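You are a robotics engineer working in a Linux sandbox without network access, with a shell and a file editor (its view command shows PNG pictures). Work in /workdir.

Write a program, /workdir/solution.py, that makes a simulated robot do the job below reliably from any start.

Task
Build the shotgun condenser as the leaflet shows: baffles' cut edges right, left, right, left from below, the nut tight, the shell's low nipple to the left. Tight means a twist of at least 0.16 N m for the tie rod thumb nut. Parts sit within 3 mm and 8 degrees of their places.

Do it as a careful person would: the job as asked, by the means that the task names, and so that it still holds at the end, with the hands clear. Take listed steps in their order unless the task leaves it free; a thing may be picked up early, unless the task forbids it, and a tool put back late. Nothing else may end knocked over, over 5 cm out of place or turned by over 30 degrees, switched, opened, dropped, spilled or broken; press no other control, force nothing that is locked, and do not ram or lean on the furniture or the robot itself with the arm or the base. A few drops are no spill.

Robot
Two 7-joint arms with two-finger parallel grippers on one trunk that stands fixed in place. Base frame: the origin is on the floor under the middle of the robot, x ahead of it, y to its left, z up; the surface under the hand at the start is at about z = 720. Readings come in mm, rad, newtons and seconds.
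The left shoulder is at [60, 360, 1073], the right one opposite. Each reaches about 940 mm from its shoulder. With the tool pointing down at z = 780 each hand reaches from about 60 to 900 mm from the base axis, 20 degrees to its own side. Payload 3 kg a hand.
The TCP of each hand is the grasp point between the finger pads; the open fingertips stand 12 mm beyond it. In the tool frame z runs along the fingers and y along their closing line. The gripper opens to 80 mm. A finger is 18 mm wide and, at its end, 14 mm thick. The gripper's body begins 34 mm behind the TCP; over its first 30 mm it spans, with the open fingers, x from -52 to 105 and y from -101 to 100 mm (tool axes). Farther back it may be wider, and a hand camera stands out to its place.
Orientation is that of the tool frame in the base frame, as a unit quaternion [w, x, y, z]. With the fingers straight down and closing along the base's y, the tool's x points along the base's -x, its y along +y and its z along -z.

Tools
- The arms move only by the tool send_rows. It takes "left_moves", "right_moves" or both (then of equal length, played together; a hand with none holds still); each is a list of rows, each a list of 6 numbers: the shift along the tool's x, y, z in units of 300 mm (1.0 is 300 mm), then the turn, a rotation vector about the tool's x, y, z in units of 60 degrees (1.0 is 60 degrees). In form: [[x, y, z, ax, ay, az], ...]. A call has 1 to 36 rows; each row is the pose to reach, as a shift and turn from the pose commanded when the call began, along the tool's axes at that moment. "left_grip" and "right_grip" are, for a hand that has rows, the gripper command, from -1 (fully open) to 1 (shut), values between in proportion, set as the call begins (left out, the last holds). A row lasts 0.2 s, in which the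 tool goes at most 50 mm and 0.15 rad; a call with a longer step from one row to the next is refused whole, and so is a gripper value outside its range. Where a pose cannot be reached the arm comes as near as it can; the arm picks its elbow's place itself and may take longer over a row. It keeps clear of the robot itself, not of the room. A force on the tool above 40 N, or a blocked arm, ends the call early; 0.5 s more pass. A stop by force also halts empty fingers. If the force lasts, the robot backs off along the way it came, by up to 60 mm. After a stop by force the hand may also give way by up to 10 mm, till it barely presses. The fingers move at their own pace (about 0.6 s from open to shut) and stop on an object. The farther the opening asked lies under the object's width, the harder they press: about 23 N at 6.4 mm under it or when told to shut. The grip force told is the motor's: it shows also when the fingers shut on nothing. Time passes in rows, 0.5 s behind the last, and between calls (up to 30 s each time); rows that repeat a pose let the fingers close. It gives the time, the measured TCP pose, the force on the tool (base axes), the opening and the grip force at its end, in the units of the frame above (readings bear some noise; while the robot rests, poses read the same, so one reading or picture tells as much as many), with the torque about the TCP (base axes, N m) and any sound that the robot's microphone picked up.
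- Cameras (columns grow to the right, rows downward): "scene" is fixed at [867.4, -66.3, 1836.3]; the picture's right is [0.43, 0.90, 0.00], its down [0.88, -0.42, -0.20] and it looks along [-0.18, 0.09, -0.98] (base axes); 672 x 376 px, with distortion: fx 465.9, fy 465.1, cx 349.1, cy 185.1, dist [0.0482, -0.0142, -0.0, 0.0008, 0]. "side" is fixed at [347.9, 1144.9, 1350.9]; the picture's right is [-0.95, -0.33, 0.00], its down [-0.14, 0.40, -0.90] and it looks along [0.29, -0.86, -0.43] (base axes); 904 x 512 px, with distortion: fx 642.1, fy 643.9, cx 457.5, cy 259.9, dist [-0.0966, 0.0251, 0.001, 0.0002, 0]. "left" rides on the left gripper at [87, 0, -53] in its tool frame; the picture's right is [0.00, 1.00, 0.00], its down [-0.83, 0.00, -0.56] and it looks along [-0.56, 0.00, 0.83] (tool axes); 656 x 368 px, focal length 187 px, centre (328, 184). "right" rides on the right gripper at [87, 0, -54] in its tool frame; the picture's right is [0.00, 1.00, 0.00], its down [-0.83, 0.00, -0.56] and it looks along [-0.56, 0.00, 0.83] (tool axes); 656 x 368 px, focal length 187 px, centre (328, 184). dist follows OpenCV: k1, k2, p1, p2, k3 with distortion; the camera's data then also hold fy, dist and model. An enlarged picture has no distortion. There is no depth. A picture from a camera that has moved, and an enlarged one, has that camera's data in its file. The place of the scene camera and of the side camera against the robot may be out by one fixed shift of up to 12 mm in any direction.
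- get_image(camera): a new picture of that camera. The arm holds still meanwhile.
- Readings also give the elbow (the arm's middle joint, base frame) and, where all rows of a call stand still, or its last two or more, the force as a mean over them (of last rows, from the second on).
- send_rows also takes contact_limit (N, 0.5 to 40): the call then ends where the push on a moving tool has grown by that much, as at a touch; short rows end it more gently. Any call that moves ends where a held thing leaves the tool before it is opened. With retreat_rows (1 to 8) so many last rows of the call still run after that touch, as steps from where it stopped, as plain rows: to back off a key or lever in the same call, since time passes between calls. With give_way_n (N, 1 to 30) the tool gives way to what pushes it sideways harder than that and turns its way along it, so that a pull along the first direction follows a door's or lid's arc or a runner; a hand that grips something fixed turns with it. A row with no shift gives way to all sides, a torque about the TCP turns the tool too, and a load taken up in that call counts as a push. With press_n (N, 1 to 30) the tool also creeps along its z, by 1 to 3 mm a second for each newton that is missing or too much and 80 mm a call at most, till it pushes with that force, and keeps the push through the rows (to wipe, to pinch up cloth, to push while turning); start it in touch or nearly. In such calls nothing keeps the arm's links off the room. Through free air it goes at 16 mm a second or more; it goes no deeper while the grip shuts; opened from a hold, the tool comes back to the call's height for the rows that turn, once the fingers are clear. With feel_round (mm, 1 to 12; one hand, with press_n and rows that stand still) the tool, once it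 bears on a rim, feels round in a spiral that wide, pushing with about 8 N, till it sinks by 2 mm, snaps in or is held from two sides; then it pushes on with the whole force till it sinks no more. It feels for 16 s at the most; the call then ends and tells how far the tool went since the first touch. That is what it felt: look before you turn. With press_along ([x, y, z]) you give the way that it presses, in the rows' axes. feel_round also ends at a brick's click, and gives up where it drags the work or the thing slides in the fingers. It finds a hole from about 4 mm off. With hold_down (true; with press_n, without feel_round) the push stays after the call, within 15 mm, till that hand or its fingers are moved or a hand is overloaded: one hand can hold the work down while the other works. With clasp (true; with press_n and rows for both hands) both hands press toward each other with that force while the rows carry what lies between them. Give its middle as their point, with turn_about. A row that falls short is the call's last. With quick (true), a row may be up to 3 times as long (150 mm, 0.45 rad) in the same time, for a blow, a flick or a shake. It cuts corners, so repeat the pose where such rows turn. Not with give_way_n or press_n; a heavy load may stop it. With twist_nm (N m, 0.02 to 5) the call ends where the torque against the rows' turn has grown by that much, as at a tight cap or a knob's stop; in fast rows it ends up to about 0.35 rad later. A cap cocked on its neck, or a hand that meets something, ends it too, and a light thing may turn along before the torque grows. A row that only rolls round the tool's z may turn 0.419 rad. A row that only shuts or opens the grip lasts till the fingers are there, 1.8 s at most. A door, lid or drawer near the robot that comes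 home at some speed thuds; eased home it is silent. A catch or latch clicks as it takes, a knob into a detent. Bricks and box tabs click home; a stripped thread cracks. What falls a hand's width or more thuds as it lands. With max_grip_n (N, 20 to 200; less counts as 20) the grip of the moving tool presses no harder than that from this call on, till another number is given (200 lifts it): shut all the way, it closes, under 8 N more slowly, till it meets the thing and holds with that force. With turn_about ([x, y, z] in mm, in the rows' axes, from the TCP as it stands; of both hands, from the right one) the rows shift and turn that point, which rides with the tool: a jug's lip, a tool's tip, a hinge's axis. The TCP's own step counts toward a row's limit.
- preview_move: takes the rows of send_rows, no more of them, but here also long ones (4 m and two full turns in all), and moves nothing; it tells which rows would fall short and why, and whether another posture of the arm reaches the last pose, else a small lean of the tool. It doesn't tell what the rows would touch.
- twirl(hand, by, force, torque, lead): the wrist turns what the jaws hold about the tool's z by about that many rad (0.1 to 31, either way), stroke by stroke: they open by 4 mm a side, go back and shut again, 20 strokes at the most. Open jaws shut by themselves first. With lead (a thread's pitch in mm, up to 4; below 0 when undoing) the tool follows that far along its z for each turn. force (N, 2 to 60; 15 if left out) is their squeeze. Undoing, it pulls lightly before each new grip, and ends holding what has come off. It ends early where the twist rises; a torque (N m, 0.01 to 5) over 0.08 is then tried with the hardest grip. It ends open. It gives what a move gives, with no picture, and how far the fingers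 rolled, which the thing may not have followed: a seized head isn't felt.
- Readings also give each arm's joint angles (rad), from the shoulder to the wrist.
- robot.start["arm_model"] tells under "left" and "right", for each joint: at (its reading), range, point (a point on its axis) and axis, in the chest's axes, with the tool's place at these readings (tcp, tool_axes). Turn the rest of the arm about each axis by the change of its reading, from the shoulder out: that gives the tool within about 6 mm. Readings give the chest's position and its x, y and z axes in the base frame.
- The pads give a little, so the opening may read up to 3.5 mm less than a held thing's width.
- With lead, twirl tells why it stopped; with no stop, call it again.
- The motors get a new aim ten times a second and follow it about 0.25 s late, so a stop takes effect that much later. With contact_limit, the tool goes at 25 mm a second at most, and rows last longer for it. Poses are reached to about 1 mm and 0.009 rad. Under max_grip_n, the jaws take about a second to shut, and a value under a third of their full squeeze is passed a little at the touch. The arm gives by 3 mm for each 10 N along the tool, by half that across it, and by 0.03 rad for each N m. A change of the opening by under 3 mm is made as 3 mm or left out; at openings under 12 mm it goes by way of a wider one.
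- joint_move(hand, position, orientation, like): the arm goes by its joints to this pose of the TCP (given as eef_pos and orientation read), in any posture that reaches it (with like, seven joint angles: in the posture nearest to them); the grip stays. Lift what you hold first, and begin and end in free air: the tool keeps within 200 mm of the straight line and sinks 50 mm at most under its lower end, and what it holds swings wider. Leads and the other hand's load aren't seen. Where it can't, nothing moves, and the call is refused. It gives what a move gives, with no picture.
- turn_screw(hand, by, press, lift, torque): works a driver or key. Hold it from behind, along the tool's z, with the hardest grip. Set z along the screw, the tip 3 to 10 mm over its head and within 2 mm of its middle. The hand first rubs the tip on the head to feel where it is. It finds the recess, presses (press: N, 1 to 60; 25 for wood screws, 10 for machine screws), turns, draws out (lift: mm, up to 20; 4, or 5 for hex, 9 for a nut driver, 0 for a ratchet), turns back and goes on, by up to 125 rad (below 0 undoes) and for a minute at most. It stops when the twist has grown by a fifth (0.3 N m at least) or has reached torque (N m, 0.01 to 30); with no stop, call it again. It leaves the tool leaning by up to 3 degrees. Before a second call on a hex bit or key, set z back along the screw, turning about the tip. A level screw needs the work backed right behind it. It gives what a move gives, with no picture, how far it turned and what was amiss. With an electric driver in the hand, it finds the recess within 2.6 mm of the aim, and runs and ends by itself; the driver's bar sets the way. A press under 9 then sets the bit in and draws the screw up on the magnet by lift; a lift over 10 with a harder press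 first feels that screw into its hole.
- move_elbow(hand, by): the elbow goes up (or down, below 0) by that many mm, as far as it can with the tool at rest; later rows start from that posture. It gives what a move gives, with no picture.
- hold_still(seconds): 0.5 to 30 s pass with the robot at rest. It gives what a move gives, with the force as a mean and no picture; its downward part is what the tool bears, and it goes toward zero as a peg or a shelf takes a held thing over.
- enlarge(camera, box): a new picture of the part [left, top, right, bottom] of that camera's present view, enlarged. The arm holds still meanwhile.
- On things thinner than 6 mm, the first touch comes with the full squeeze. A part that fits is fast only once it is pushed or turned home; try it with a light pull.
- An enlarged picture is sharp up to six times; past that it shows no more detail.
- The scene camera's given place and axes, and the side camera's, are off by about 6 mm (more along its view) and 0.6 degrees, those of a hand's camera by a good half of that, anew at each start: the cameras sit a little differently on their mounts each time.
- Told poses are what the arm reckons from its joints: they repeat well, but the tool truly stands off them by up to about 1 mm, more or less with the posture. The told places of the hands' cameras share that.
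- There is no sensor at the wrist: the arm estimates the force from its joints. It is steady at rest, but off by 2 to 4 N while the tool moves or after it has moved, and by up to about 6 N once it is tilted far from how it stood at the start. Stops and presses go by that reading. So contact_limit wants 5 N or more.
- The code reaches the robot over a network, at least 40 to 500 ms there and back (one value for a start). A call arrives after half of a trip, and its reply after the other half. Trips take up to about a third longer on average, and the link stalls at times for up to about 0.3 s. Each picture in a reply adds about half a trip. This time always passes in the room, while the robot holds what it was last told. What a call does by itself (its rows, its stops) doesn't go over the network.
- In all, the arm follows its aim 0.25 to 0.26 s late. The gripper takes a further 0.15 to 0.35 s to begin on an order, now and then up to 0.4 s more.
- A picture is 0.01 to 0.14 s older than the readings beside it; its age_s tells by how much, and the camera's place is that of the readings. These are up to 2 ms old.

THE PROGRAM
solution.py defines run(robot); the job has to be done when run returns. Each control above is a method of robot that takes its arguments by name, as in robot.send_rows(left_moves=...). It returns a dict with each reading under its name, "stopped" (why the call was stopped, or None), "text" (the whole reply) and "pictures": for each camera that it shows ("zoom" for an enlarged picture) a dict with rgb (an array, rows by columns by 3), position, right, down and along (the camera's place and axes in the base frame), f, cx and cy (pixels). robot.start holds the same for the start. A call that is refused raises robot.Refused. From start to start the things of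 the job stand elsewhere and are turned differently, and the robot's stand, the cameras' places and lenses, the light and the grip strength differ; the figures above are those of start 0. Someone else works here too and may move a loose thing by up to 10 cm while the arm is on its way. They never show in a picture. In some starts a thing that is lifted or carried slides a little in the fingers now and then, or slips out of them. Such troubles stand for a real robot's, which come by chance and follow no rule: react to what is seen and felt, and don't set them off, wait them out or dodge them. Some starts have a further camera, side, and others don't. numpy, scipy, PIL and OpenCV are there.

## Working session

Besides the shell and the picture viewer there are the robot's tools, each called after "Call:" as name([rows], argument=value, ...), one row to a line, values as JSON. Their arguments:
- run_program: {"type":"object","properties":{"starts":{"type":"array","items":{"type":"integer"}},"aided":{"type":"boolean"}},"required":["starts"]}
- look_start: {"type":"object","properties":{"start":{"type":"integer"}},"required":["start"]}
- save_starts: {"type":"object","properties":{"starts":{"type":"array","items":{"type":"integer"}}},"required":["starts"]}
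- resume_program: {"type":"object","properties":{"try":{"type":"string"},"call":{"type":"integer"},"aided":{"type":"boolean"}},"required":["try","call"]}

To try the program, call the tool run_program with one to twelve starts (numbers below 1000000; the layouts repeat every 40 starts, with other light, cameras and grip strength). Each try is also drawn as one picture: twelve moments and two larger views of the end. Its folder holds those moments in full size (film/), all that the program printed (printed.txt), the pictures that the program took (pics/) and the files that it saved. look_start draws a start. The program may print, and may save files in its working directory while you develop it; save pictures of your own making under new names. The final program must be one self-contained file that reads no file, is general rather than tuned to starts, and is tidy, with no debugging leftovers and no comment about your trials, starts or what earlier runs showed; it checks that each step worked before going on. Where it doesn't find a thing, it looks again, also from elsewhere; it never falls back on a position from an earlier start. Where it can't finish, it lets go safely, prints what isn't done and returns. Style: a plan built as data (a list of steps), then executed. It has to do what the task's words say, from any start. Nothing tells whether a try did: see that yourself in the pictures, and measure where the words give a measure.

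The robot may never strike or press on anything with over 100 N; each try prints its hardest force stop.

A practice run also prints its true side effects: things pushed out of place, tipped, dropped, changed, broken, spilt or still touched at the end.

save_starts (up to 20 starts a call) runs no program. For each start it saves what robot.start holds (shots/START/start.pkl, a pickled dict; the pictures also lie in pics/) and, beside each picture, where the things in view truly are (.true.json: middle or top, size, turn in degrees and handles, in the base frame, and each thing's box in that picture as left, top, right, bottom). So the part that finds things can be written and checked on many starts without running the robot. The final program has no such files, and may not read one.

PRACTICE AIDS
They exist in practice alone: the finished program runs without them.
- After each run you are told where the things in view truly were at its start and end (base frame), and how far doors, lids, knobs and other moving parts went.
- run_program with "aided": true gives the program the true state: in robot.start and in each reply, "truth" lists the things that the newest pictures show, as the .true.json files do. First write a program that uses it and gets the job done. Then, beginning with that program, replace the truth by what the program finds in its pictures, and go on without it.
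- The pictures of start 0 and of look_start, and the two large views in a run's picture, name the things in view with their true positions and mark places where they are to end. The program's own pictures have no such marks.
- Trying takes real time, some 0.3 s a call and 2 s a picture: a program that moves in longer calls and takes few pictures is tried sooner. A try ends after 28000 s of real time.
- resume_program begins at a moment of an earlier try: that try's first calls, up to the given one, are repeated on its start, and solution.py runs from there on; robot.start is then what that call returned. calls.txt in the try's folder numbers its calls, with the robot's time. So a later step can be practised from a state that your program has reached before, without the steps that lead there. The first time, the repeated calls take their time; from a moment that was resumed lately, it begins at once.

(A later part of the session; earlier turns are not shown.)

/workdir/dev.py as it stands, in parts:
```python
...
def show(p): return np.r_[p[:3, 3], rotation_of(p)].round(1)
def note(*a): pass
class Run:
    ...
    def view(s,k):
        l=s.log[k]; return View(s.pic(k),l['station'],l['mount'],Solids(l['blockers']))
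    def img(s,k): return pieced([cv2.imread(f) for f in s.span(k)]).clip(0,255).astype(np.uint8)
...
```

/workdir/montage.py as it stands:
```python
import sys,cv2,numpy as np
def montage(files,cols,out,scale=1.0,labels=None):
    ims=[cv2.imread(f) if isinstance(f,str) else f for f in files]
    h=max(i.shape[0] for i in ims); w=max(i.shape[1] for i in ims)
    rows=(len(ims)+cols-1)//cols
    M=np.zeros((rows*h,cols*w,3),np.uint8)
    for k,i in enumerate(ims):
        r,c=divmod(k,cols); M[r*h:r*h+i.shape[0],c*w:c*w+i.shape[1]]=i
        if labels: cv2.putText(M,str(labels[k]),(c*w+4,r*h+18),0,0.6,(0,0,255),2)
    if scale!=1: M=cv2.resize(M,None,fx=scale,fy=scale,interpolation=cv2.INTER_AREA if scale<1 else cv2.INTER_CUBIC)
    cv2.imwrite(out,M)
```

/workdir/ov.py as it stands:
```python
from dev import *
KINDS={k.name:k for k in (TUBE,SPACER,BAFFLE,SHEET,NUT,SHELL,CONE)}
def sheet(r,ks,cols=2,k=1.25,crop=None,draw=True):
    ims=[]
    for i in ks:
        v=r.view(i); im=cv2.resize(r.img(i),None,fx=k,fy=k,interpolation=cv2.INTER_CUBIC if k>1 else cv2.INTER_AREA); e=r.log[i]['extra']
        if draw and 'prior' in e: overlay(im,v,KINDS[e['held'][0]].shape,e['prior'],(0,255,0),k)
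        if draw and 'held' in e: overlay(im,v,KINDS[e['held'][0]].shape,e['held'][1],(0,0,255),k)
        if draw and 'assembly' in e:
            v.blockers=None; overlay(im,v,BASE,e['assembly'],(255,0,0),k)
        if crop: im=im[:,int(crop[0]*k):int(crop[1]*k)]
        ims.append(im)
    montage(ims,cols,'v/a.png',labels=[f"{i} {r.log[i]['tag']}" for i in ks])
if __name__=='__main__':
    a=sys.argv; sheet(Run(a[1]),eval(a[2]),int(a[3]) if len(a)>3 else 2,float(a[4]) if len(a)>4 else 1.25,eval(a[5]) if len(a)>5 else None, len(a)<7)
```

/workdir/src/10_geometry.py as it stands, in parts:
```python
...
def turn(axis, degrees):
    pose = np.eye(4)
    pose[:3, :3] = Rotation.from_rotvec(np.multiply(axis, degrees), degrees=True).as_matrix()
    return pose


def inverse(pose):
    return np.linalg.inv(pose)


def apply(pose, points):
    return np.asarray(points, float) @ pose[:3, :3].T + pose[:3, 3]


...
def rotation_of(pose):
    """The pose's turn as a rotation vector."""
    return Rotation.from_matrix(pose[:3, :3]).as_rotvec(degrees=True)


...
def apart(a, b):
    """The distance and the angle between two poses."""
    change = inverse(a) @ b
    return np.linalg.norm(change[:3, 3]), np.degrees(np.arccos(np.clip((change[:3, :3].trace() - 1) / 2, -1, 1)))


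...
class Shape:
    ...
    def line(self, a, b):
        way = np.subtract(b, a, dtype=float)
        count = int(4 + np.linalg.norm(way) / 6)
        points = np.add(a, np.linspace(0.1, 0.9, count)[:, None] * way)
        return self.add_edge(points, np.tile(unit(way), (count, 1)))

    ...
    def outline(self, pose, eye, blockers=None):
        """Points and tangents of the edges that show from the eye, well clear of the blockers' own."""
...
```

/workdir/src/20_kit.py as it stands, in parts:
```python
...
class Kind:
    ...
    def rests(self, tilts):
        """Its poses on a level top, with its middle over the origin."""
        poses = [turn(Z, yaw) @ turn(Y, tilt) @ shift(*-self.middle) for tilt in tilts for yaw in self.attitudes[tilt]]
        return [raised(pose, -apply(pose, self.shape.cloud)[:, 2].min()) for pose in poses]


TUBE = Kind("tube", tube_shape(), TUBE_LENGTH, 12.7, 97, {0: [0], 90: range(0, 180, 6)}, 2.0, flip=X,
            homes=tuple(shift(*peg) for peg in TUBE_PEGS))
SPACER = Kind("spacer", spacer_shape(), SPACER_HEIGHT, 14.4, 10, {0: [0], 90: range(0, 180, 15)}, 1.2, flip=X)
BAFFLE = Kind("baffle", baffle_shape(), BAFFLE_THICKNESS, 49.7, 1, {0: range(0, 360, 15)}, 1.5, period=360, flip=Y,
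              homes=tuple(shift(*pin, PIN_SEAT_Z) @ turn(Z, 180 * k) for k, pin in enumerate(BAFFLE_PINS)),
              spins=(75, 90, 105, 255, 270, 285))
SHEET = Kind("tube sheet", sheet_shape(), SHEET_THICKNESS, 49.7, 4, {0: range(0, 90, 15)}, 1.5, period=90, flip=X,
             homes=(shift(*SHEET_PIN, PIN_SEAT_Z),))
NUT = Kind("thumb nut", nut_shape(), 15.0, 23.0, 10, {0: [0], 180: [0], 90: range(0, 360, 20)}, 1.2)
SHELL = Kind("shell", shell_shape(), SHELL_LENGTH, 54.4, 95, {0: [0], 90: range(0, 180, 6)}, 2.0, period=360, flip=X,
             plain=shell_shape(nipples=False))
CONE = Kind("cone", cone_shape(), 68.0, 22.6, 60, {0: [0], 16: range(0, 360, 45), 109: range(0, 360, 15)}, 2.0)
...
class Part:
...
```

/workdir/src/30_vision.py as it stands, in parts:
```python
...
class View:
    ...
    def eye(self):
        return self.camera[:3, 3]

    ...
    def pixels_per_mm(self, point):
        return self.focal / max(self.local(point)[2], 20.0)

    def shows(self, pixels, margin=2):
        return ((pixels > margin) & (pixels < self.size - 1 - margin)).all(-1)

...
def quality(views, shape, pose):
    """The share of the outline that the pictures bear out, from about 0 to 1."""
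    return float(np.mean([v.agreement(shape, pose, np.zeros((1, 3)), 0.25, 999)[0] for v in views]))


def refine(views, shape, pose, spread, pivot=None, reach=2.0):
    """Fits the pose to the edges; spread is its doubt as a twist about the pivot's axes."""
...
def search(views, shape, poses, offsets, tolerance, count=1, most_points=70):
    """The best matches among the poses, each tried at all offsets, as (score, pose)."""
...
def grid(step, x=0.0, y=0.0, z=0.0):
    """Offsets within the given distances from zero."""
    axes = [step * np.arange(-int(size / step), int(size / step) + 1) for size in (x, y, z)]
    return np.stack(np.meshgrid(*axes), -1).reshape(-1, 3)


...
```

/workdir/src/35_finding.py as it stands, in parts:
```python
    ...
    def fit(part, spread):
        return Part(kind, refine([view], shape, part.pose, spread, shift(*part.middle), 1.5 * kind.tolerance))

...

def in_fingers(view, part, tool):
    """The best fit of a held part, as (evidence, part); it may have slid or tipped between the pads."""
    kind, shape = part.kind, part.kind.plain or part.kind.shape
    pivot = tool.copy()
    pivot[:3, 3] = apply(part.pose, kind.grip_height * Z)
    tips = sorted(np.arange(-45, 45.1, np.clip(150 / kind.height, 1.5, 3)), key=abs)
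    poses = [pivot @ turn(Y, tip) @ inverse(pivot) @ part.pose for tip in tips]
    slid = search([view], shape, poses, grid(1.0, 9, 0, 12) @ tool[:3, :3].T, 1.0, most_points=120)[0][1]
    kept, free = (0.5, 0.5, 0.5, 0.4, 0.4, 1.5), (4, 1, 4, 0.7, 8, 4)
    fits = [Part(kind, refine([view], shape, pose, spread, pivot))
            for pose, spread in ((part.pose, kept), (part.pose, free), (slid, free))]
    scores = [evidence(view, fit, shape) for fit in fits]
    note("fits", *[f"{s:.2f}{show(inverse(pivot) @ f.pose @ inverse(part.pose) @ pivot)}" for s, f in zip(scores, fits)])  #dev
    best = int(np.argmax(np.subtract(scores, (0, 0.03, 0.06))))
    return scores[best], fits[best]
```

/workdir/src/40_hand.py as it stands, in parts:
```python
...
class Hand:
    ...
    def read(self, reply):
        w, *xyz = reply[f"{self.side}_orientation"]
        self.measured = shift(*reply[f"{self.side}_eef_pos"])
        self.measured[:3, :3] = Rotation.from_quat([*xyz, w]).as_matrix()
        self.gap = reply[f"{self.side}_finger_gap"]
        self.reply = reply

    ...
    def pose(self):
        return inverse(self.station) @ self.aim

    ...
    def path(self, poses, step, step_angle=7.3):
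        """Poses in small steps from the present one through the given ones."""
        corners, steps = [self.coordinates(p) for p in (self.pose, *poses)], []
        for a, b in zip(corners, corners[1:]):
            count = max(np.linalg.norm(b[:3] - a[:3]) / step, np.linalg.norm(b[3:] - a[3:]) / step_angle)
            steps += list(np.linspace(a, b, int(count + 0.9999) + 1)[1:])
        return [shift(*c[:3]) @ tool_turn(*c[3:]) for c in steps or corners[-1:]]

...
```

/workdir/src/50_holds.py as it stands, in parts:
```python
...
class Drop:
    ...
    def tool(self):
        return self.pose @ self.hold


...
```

View /workdir/v/a.png

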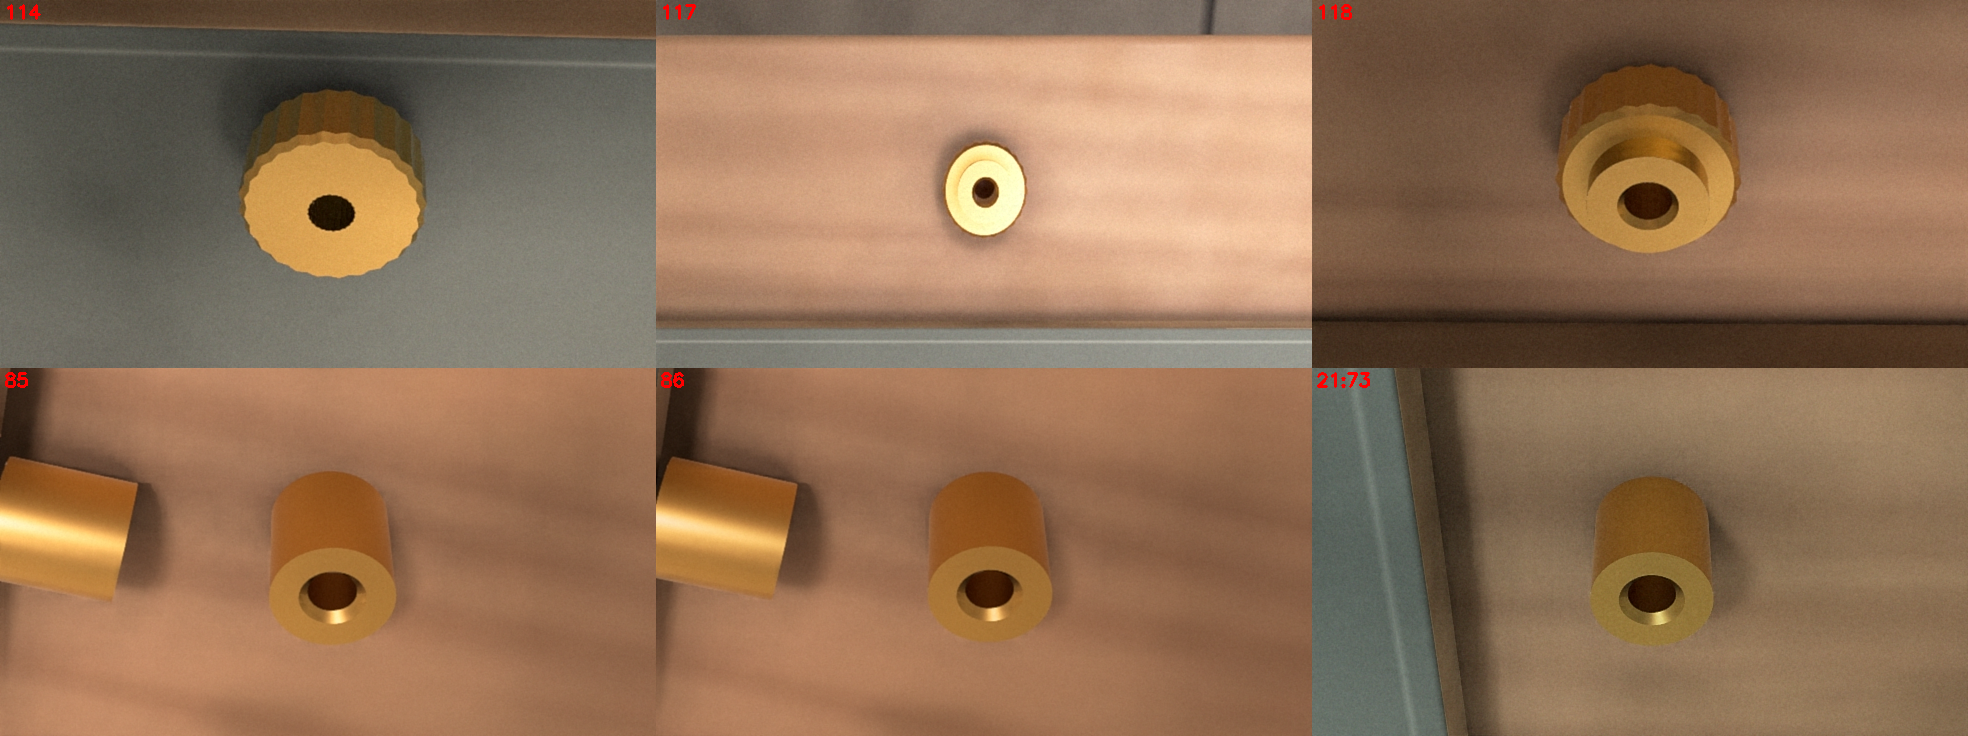

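```bash
cd /workdir; grep -h "choose" runs/012_start10/notes.txt | tail -4 | cut -c1-200; python3 - <<'E'
import json,glob
for s in (1,10,4,5,0,2):
    for f in sorted(glob.glob(f'shots/{s}/pics/*scene*.true.json')):
        d=json.load(open(f))
        L=d if isinstance(d,list) else d.get('things',d)
        for t in L:
            if 'shell' in str(t.get('name','')): print(s,t)
E
python3 - <<'E'
import cv2,sys
sys.path.insert(0,'/workdir')
from dev import *
ims=[]
for s in ('1','10'):
    r=Run(s); ims.append(r.img(len(r.log)-1))
im=cv2.imread('runs/012_start10/film.png'); print(im.shape)
montage(ims+[im[im.shape[0]//2:]],3,'v/a.png')
E
```

```text
 531.1 c403 p120 choose 4.31 right [-66.5 -350.0 -0.0 -0.0 -0.0 -0.0] pick [-15.00 0.00 -0.00] hold [0.0 0.0 17.0 23.5 178.5 0.0] drop [30.00 -0.00 0.00] 144.5 True 35.0
 763.0 c463 p124 choose 65.35 right [283.3 -306.6 14.9 113.8 -30.2 -115.7] pick [175.72 -45.00 -0.00] hold [-2.6 1.2 97.8 29.8 132.3 -12.4] drop [45.00 45.00 -0.00] -2.5 False 66.4
 803.0 c480 p130 choose 11.39 right [-125.0 120.0 0.0 0.0 0.0 70.3] pick [55.30 -0.00 0.00] hold [0.0 0.0 99.0 23.5 178.5 0.0] drop [-15.00 -0.00 0.00] 33.5 True 66.4
 841.5 c501 p135 choose 4.11 right [54.5 -401.0 -0.0 0.0 -0.0 0.0] pick [-15.00 0.00 0.00] hold [0.0 0.0 64.0 23.5 178.5 0.0] drop [30.00 -0.00 0.00] 120.8 True 34.6
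1 {'name': 'condenser shell', 'centre': [873.0, -269.0, 747.0], 'size': [104.0, 54.0, 104.0], 'yaw': -88.0, 'tilt': 90, 'foot_top_z': [700.0, 794.0], 'box': [341, 151, 387, 183]}
10 {'name': 'condenser shell', 'centre': [816.0, -397.0, 747.0], 'size': [104.0, 54.0, 104.0], 'yaw': -95.0, 'tilt': 90, 'foot_top_z': [700.0, 794.0], 'box': [444, 44, 487, 80]}
4 {'name': 'condenser shell', 'centre': [844.0, -288.0, 747.0], 'size': [104.0, 54.0, 104.0], 'yaw': 87.0, 'tilt': 90, 'foot_top_z': [700.0, 794.0], 'box': [343, 44, 370, 76]}
5 {'name': 'condenser shell', 'centre': [917.0, -320.0, 747.0], 'size': [104.0, 54.0, 104.0], 'yaw': -72.0, 'tilt': 90, 'foot_top_z': [700.0, 794.0], 'box': [466, 138, 504, 188]}
0 {'name': 'condenser shell', 'centre': [780.0, -356.0, 784.0], 'size': [104.0, 54.0, 104.0], 'yaw': 12.0, 'tilt': 0, 'foot_top_z': [732.0, 835.0], 'box': [188, 279, 227, 323]}
2 {'name': 'condenser shell', 'centre': [650.0, -215.0, 784.0], 'size': [104.0, 54.0, 104.0], 'yaw': -90.0, 'tilt': 0, 'foot_top_z': [732.0, 835.0], 'box': [401, 114, 425, 153]}
(1000, 1280, 3)
```

View /workdir/v/a.png

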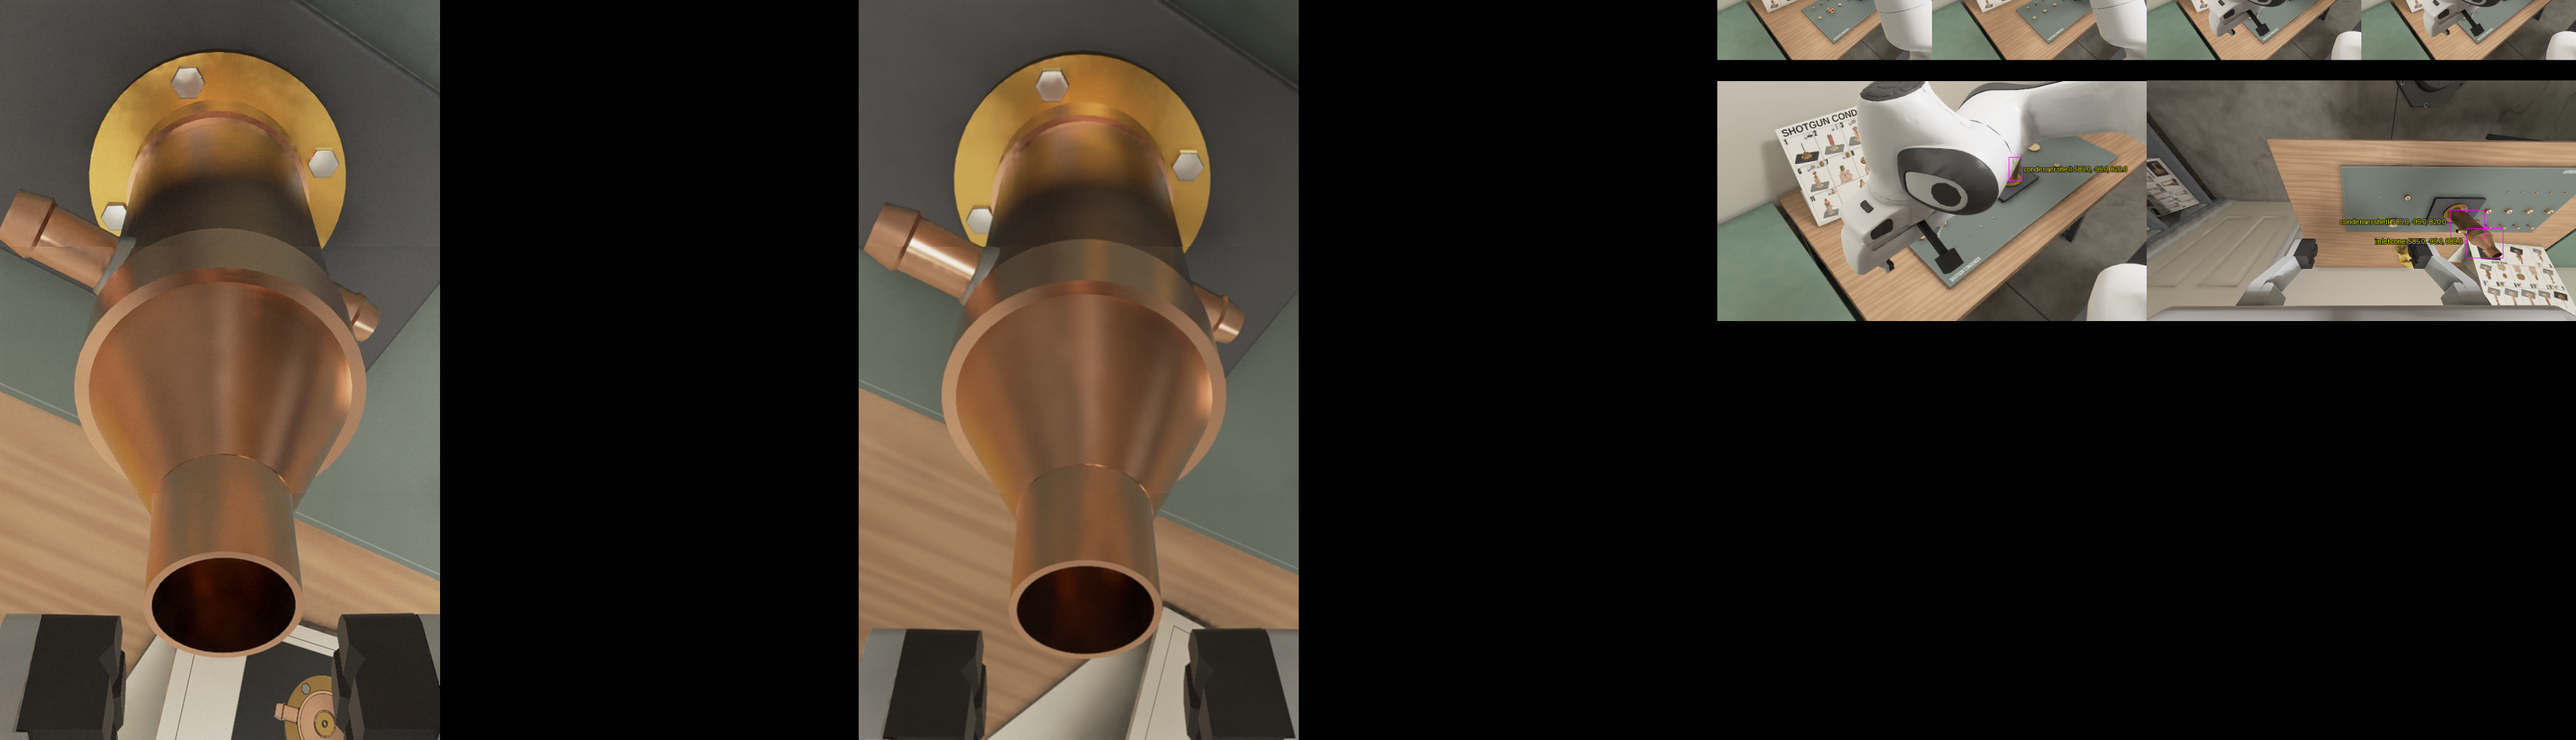

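```bash
cd /workdir; cp -r src bak/src_012; python3 - <<'E'
import re
p='src/35_finding.py'; s=open(p).read()
a=s.index('def in_fingers')
s=s[:a]+'''def extent(view, shape, pose):
    """A weight for a match that grows with the length of outline on which it rests."""
    pixels = view.outline(shape, pose)[1]
    cells = np.floor(pixels[view.shows(pixels)] / (3 * view.pixels_per_mm(pose[:3, 3])))
    return np.sqrt(len(np.unique(cells, axis=0)))


def in_fingers(view, part, tool):
    """The best fit of a held part, as (quality, part); it may have slid or tipped between the pads."""
    kind, shape = part.kind, part.kind.plain or part.kind.shape
    pivot = tool.copy()
    pivot[:3, 3] = apply(part.pose, kind.grip_height * Z)
    tips = np.arange(-60, 60.1, np.clip(150 / kind.height, 1.5, 3))
    poses = [pivot @ turn(Y, tip) @ inverse(pivot) @ part.pose for tip in tips]
    matches = search([view], shape, poses, grid(1.0, 10, 0, 14) @ tool[:3, :3].T, 1.0, most_points=120)
    slid = sorted(matches, key=lambda match: -match[0] * extent(view, shape, match[1]))[:3]
    kept, free = (0.5, 0.5, 0.5, 0.4, 0.4, 1.5), (4, 1, 4, 0.7, 8, 4)
    trials = [(1.0, part.pose, kept), (0.96, part.pose, free)] + [(0.9, pose, free) for _, pose in slid]
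    fits = [(odds, refine([view], shape, pose, spread, pivot)) for odds, pose, spread in trials]
    note("fits", *[f"{quality([view], shape, f):.2f}/{extent(view, shape, f):.0f}{show(inverse(pivot) @ f @ inverse(part.pose) @ pivot)}" for _, f in fits[:3]])  #dev
    best = max(fits, key=lambda fit: fit[0] * quality([view], shape, fit[1]) * extent(view, shape, fit[1]) ** 0.7)[1]
    return quality([view], shape, best), Part(kind, best)
'''
open(p,'w').write(s)
E
cat > t9.py <<'E'
from dev import *
from multiprocessing import Pool
KINDS={k.name:k for k in (TUBE,SPACER,BAFFLE,SHEET,NUT,SHELL,CONE)}
def one(s):
    r=Run(s); out=[]; qs={}; good=None
    for k,l in enumerate(r.log):
        e=l['extra']
        if 'held' not in e or l['gap']>KINDS[e['held'][0]].width+3: continue
        kind=KINDS[e['held'][0]]; v=r.view(k)
        prior=e['prior']
        if good and good[0]==l['tag'] and good[2]==k-1: prior=l['pose']@good[1]
        q,p=in_fingers(v,Part(kind,prior),l['pose'])
        if q>0.45: good=(l['tag'],inverse(l['pose'])@p.pose,k)
        d=inverse(l['pose'])@p.pose@inverse(prior)@l['pose']
        ap=apart(p.pose,prior)
        qs.setdefault(kind.name,[]).append(q)
        if q<0.55 or ap[0]>2.5 or ap[1]>2.5 and kind.period or abs(rotation_of(d)[1])>1.5: out.append(f"{s} p{k} {l['tag'][:9]} q={q:.2f} {show(d)}")
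    out.append(s+' '+str({k:(len(v),round(min(v),2)) for k,v in qs.items()}))
    return '\n'.join(out)
if __name__=='__main__':
    for l in Pool(2).imap(one,sys.argv[1:]): print(l,flush=True)
E
time python3 t9.py 6 7 1 10 4 21
```

```text
6 p52 tube 2 q=0.76 [-7.3  0.3  3.6  1.3 -2.3  0.9]
6 {'tube': (13, 0.76), 'spacer': (2, 0.79), 'baffle': (10, 0.67)}
7 {'tube': (13, 0.82), 'spacer': (4, 0.88), 'baffle': (13, 0.67)}
1 p68 tube 3 q=0.83 [ 0.4  0.   1.8 -0.   1.9  0.1]
1 p69 tube 3 q=0.85 [-0.1 -0.  -0.2 -0.1 -2.   0.1]
1 p91 spacer 2 q=0.81 [-0.2 -0.  -0.2 -0.   1.8 -0.1]
1 p144 spacer 5 q=0.87 [ 4.9  1.1 -2.  -0.  -4.5  0. ]
1 p147 spacer 5 q=0.71 [-2.7  0.   1.5 -0.  -8.9 -0.8]
1 p160 shell q=0.40 [  9.2   0.1  11.6   0.  -16.8   0.1]
1 p161 shell q=0.50 [-4.9 -0.4 -1.8  0.   4.4  1.7]
1 p162 shell q=0.57 [ 3.3  0.9 -4.3  0.  -2.6 -0.8]
1 {'tube': (25, 0.76), 'spacer': (12, 0.71), 'baffle': (29, 0.57), 'tube sheet': (4, 0.81), 'thumb nut': (2, 0.8), 'shell': (14, 0.4), 'cone': (3, 0.84)}
10 p126 shell q=0.62 [-0.7 -0.2  3.7  0.  -3.5  0.8]
10 p139 cone q=0.86 [-0.1 -0.  -0.2 -0.5  1.8 -0. ]
10 {'tube': (13, 0.78), 'spacer': (12, 0.77), 'baffle': (25, 0.57), 'tube sheet': (3, 0.76), 'thumb nut': (2, 0.76), 'shell': (8, 0.62), 'cone': (6, 0.81)}
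4 p99 baffle 3, q=0.67 [-0.1  0.  -0.1  0.2 -6.8  0.1]
4 p119 baffle 4, q=0.50 [-0. -0.  0. -0. -0.  0.]
4 {'tube': (19, 0.77), 'spacer': (8, 0.83), 'baffle': (32, 0.5)}
21 p77 spacer 2 q=0.82 [-0.1 -0.  -0.1 -0.   2.6  0.1]
21 {'tube': (12, 0.78), 'spacer': (5, 0.82), 'baffle': (23, 0.61)}
real	2m5.854s
user	4m3.076s
sys	0m2.825s
```

```bash
cd /workdir; python3 - <<'E'
p='src/35_finding.py'; s=open(p).read()
s=s.replace('''    """A weight for a match that grows with the length of outline on which it rests."""
    pixels = view.outline(shape, pose)[1]
''','''    """A weight for a match, small for a flat part seen edge on, which fits any straight line."""
    pixels = view.outline(shape, pose, blocked=False)[1]
''').replace("** 0.7)[1]",")[1]").replace("extent(view, shape, fit[1]) )","extent(view, shape, fit[1]))").replace("(0.9, pose, free)","(0.87, pose, free)")
open(p,'w').write(s)
E
time python3 t9.py 6 7 1 10 4 17; python3 ov.py 1 "[144,147,160,162]" 4 0.7
```

```text
6 {'tube': (13, 0.79), 'spacer': (2, 0.79), 'baffle': (10, 0.67)}
7 {'tube': (13, 0.82), 'spacer': (4, 0.88), 'baffle': (13, 0.67)}
1 p68 tube 3 q=0.83 [ 0.4  0.   1.8 -0.   1.9  0.1]
1 p69 tube 3 q=0.85 [-0.1 -0.  -0.2 -0.1 -2.   0.1]
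1 p91 spacer 2 q=0.81 [-0.2 -0.  -0.2 -0.   1.8 -0.1]
1 p144 spacer 5 q=0.87 [ 4.9  1.1 -2.  -0.  -4.5  0. ]
1 p160 shell q=0.40 [  9.2   0.1  11.6   0.  -16.8   0.1]
1 p161 shell q=0.45 [-0.9  0.  -2.3 -0.   0.8  0.5]
1 p162 shell q=0.62 [ 1.2  1.3 -6.1  0.  -0.4 -0.5]
1 {'tube': (25, 0.76), 'spacer': (12, 0.69), 'baffle': (29, 0.57), 'tube sheet': (4, 0.81), 'thumb nut': (2, 0.8), 'shell': (14, 0.4), 'cone': (3, 0.84)}
10 p126 shell q=0.62 [-0.7 -0.2  3.7  0.  -3.5  0.8]
10 p139 cone q=0.86 [-0.1 -0.  -0.2 -0.5  1.8 -0. ]
10 {'tube': (13, 0.78), 'spacer': (12, 0.77), 'baffle': (25, 0.57), 'tube sheet': (3, 0.76), 'thumb nut': (2, 0.76), 'shell': (8, 0.62), 'cone': (6, 0.81)}
4 p99 baffle 3, q=0.36 [-0.1  0.  -0.6  0.3 -1.8  0.1]
4 p100 baffle 3, q=0.67 [-0.  -0.  -0.1  0.2 -6.7  0.1]
4 p119 baffle 4, q=0.50 [-0. -0.  0. -0. -0.  0.]
4 {'tube': (19, 0.77), 'spacer': (8, 0.83), 'baffle': (32, 0.36)}
17 {'tube': (22, 0.8), 'spacer': (3, 0.87), 'baffle': (4, 0.69)}
real	1m36.977s
user	3m1.299s
sys	0m2.393s
```

View /workdir/v/a.png

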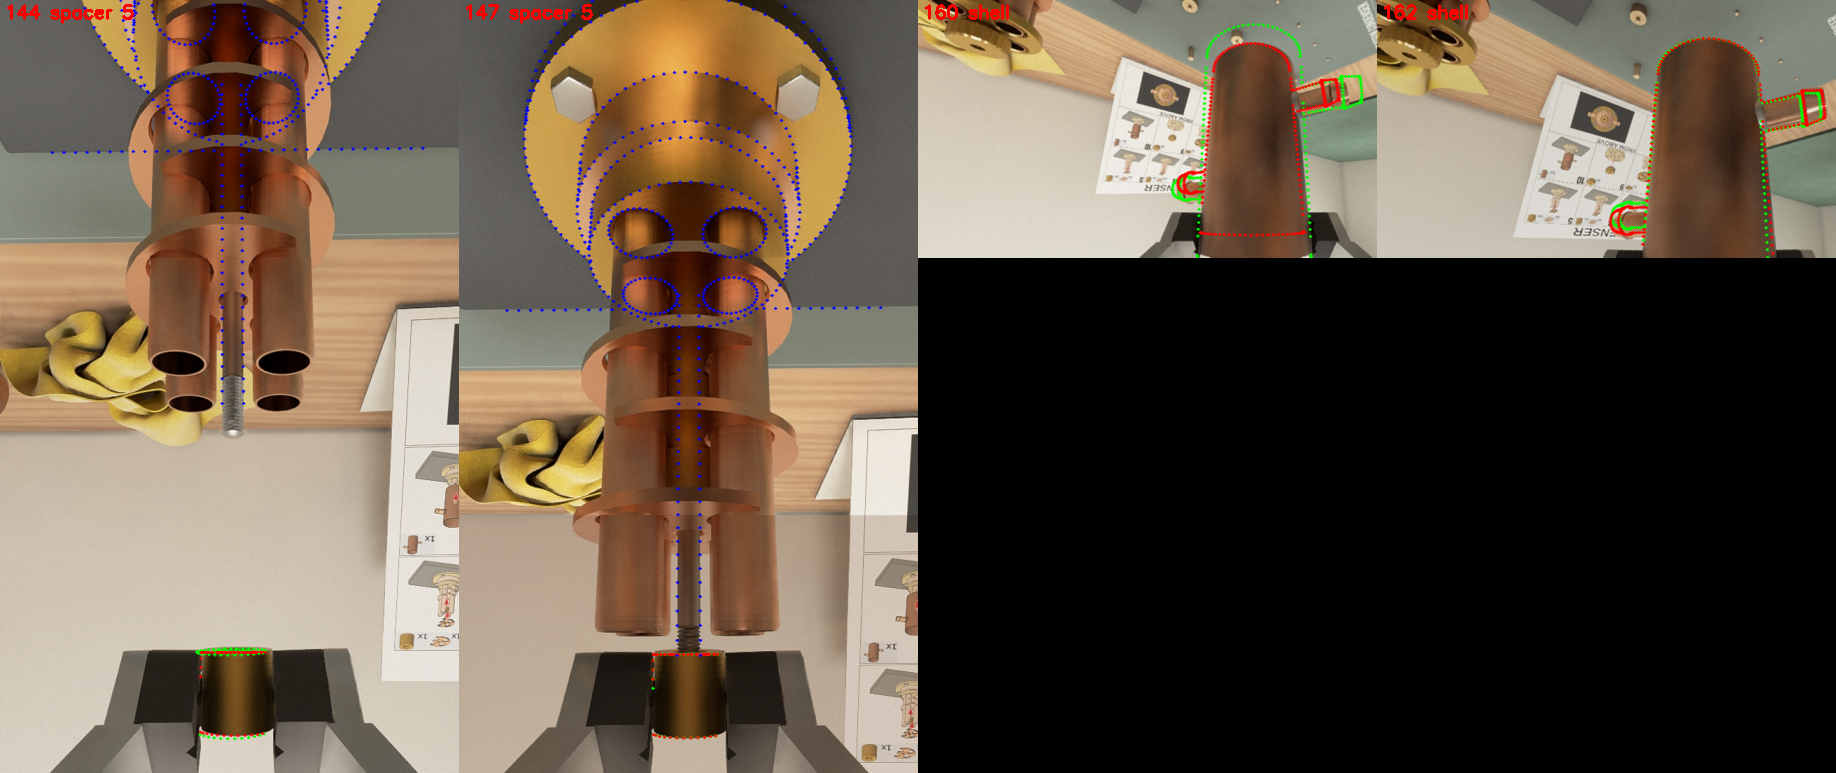

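```bash
cd /workdir; grep leads runs/012_start17/notes.txt | head -12 | cut -c1-260; grep "confirm spacer" runs/012_start17/notes.txt | head -9 | cut -c1-150; python3 - <<'E'
from dev import *
def back(v,px,z):
    d=v.camera[:3,:3]@np.r_[(np.array(px)-v.centre)/v.focal,1]; return v.eye+d*(z-v.eye[2])/d[2]
r=Run('21'); v=r.view(73)
for px in ((88,0),(128,360),(118,0),(163,360),(52,0),(90,360)): print(px,back(v,px,0),back(v,px,-12))
r=Run('0'); v=r.view(114)
for px in ((0,22),(655,38),(0,48),(655,65)): print(px,back(v,px,0))
v=r.view(117)
for px in ((300,35),(300,322),(300,328),(300,338)): print(px,back(v,px,0),back(v,px,-12))
E
tail -3 runs/012_start16/printed.txt | cut -c1-200; tail -4 runs/012_start16/notes.txt | cut -c1-200;  tail -3 runs/012_start19/notes.txt | cut -c1-200; tail -3 runs/012_start16/calls.txt
```

```text
  20.6 c16 p7 leads shell [0] [(0.79, [62, -221, 52]), (0.76, [60, -222, 51]), (0.75, [60, -222, 51]), (0.75, [60, -222, 51])]
  24.7 c20 p10 leads cone [0] [(0.79, [-12, -361, 34]), (0.79, [-12, -361, 34]), (0.79, [-12, -361, 34]), (0.5, [-119, -270, 34])]
  29.5 c28 p17 leads thumb nut [0] [(0.95, [-117, -268, 8]), (0.95, [-117, -269, 8])]
  57.0 c53 p34 leads spacer [0] [(0.97, [-101, 214, 8]), (0.97, [-101, 214, 8]), (0.91, [-55, 440, -5]), (0.89, [-47, 151, 8]), (0.83, [71, 461, -5]), (0.7, [9, 282, 13]), (0.68, [9, 226, 13]), (0.68, [-12, 226, 13])]
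  57.0 c57 p38 leads spacer [90] [(0.75, [83, 242, 7]), (0.65, [-158, 375, 7]), (0.55, [-158, 383, 7]), (0.51, [-171, -82, 7]), (0.48, [-157, 305, 7]), (0.48, [-158, 307, 7]), (0.47, [71, 462, -5]), (0.47, [-176, 42, 7])]
 215.2 c189 p72 leads spacer [0] [(0.98, [-101, 214, 8]), (0.91, [-40, 241, 8]), (0.8, [-13, 225, 13]), (0.7, [-13, 125, 13]), (0.69, [9, 125, 13]), (0.68, [11, 225, 7]), (0.64, [11, 283, 7]), (0.57, [-103, 211, 7])]
  57.0 c54 p35 confirm spacer 0.96 [-101.5 213.8 0.0 0.0 -0.0 -0.0] -> [-101.3 213.9 0.0 0.0 -0.0 -0.0]
  57.0 c55 p36 confirm spacer 0.93 [-54.9 439.8 -12.0 0.0 -0.0 0.0] -> [-54.5 440.0 -12.0 0.0 -0.0 -0.0]
  57.0 c56 p37 confirm spacer 0.91 [-47.1 150.8 0.0 -0.0 0.0 0.0] -> [-47.1 150.9 0.0 0.0 0.0 -0.0]
  57.0 c57 p38 confirm spacer 0.83 [70.5 461.5 -12.0 -0.0 -0.0 0.0] -> [70.7 461.6 -12.0 -0.0 -0.0 -0.0]
  57.0 c58 p39 confirm spacer 0.57 [-165.0 375.0 7.0 -0.1 90.0 0.1] -> [-164.8 374.8 7.0 -0.4 90.0 0.4]
 211.6 c185 p70 confirm spacer 0.03 [-47.1 150.9 0.0 0.0 0.0 -0.0] -> [-44.9 148.3 0.0 0.0 0.0 -0.0]
 215.2 c190 p73 confirm spacer 0.91 [-40.0 240.7 0.0 0.0 -0.0 -0.0] -> [-40.0 240.8 0.0 0.0 -0.0 -0.0]
 221.6 c192 p74 confirm spacer 0.91 [-40.0 240.8 0.0 0.0 -0.0 -0.0] -> [-40.4 241.7 0.0 0.0 -0.0 0.0]
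 272.3 c238 p85 confirm spacer 0.83 [70.7 461.6 -12.0 -0.0 -0.0 -0.0] -> [69.8 461.6 -11.7 -0.0 -0.0 0.0]
(88, 0) [-11.91 421.15   0.  ] [ -5.06 418.04 -12.  ]
(128, 360) [ 43.42 419.62   0.  ] [ 56.68 416.33 -12.  ]
(118, 0) [-11.92 424.33   0.  ] [ -5.08 421.59 -12.  ]
(163, 360) [ 43.4  424.31   0.  ] [ 56.66 421.56 -12.  ]
(52, 0) [-11.9  417.33   0.  ] [ -5.05 413.77 -12.  ]
(90, 360) [ 43.44 414.52   0.  ] [ 56.71 410.65 -12.  ]
(0, 22) [-169.62 -351.71    0.  ]
(655, 38) [-169.75 -270.22    0.  ]
(0, 48) [-165.77 -352.42    0.  ]
(655, 65) [-165.9  -269.51    0.  ]
(300, 35) [-237.56 -306.43    0.  ] [-237.65 -306.42  -12.  ]
(300, 322) [-169.63 -305.94    0.  ] [-167.37 -305.9   -12.  ]
(300, 328) [-168.01 -305.92    0.  ] [-165.7  -305.89  -12.  ]
(300, 338) [-165.3 -305.9    0. ] [-162.89 -305.87  -12.  ]
Refused: row 1 steps farther than a row can; nothing moved
  67.6 c58 p39 wall 166.47 cpu 27.01
  67.6 c58 p39 choose 32.48 left [79.9 360.3 -0.1 -0.0 -0.0 0.0] pick [60.00 -16.00 -0.00] hold [0.6 1.0 100.8 82.9 -143.5 11.6] drop [-150.00 -16.00 -0.00] 33.5 True 24.7
  86.7 c60 p40 confirm tube 0.81 [79.9 360.3 -0.1 -0.0 -0.0 0.0] -> [79.1 360.2 -0.0 -0.0 -0.0 -0.0]
  90.7 c62 p40 gap 12.2 27.1
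  62.0 c58 p39 choose 32.48 left [80.1 360.3 -0.1 -0.0 -0.0 -0.0] pick [60.00 -16.00 -0.00] hold [0.6 1.0 100.8 82.9 -143.5 11.6] drop [-150.00 -16.00 -0.00] 33.5 True 24.7
  83.1 c60 p40 confirm tube 0.79 [80.1 360.3 -0.1 -0.0 -0.0 -0.0] -> [78.3 360.1 0.1 -0.0 -0.0 0.0]
  87.6 c62 p40 gap 12.1 37.0
61 89.6 s send_rows
62 90.7 s send_rows
63 94.0 s send_rows
```

```bash
cd /workdir; cat tr.py; python3 - <<'E'
import json,glob,numpy as np
for s in range(30):
    th={}
    for f in sorted(glob.glob(f'shots/{s}/pics/*.true.json')):
        d=json.load(open(f)); L=d if isinstance(d,list) else d.get('things',d)
        for t in L: th[t['name'],tuple(t.get('centre',t.get('top',[0])))]=t
    bf=[t for (n,c),t in th.items() if 'sheet' in n]
    b=np.array(bf[0]['centre'][:2])+(60,190) if bf else None
    ly=[(t['name'],t['centre'][:2],t['yaw']) for t in th.values() if t.get('tilt',0)>45 and 'spacer' in t['name']]
    print(s,b,None if b is None else [round(np.hypot(b[0]-60,b[1]-y)) for y in (360,-360)],ly)
E
```

```text
import json,glob,pickle
def truth(s):
    seen={}
    for f in glob.glob(f'/workdir/shots/{s}/pics/*.true.json'):
        for t in json.load(open(f))['things']:
            seen[(t['name'],tuple(t['centre']))]=t
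    return [seen[k] for k in sorted(seen)]
0 [685. -95.] [773, 679] []
1 [635. -45.] [703, 656] [('brass spacer', [660.0, 391.0], 177.0)]
2 [585.   5.] [634, 639] []
3 [635. -95.] [733, 633] []
4 [635. -45.] [703, 656] [('brass spacer', [564.0, 384.0], 3.0)]
5 [685. -95.] [773, 679] []
6 [635.   5.] [676, 681] []
7 [ 635. -145.] [765, 614] []
8 [685. -45.] [745, 700] []
9 [585.   5.] [634, 639] []
10 [585. -95.] [695, 588] []
11 [635.   5.] [676, 681] []
12 [685.   5.] [719, 724] []
13 [685.   5.] [719, 724] []
14 [735.  55.] [741, 792] []
15 [585. -45.] [663, 612] []
16 [735. -95.] [814, 725] []
17 [735.  55.] [741, 792] [('brass spacer', [810.0, 484.0], 0.0)]
18 [ 585. -145.] [728, 567] []
19 [735. -95.] [814, 725] [('brass spacer', [729.0, 346.0], -177.0)]
20 [685.   5.] [719, 724] []
21 [735. -45.] [787, 745] [('brass spacer', [645.0, 394.0], -180.0)]
22 [635.   5.] [676, 681] []
23 [785.   5.] [807, 812] []
24 [ 685. -145.] [804, 661] []
25 [ 635. -145.] [765, 614] []
26 [735.  55.] [741, 792] []
27 [585. -95.] [695, 588] []
28 [685. -95.] [773, 679] []
29 [585.   5.] [634, 639] []
```

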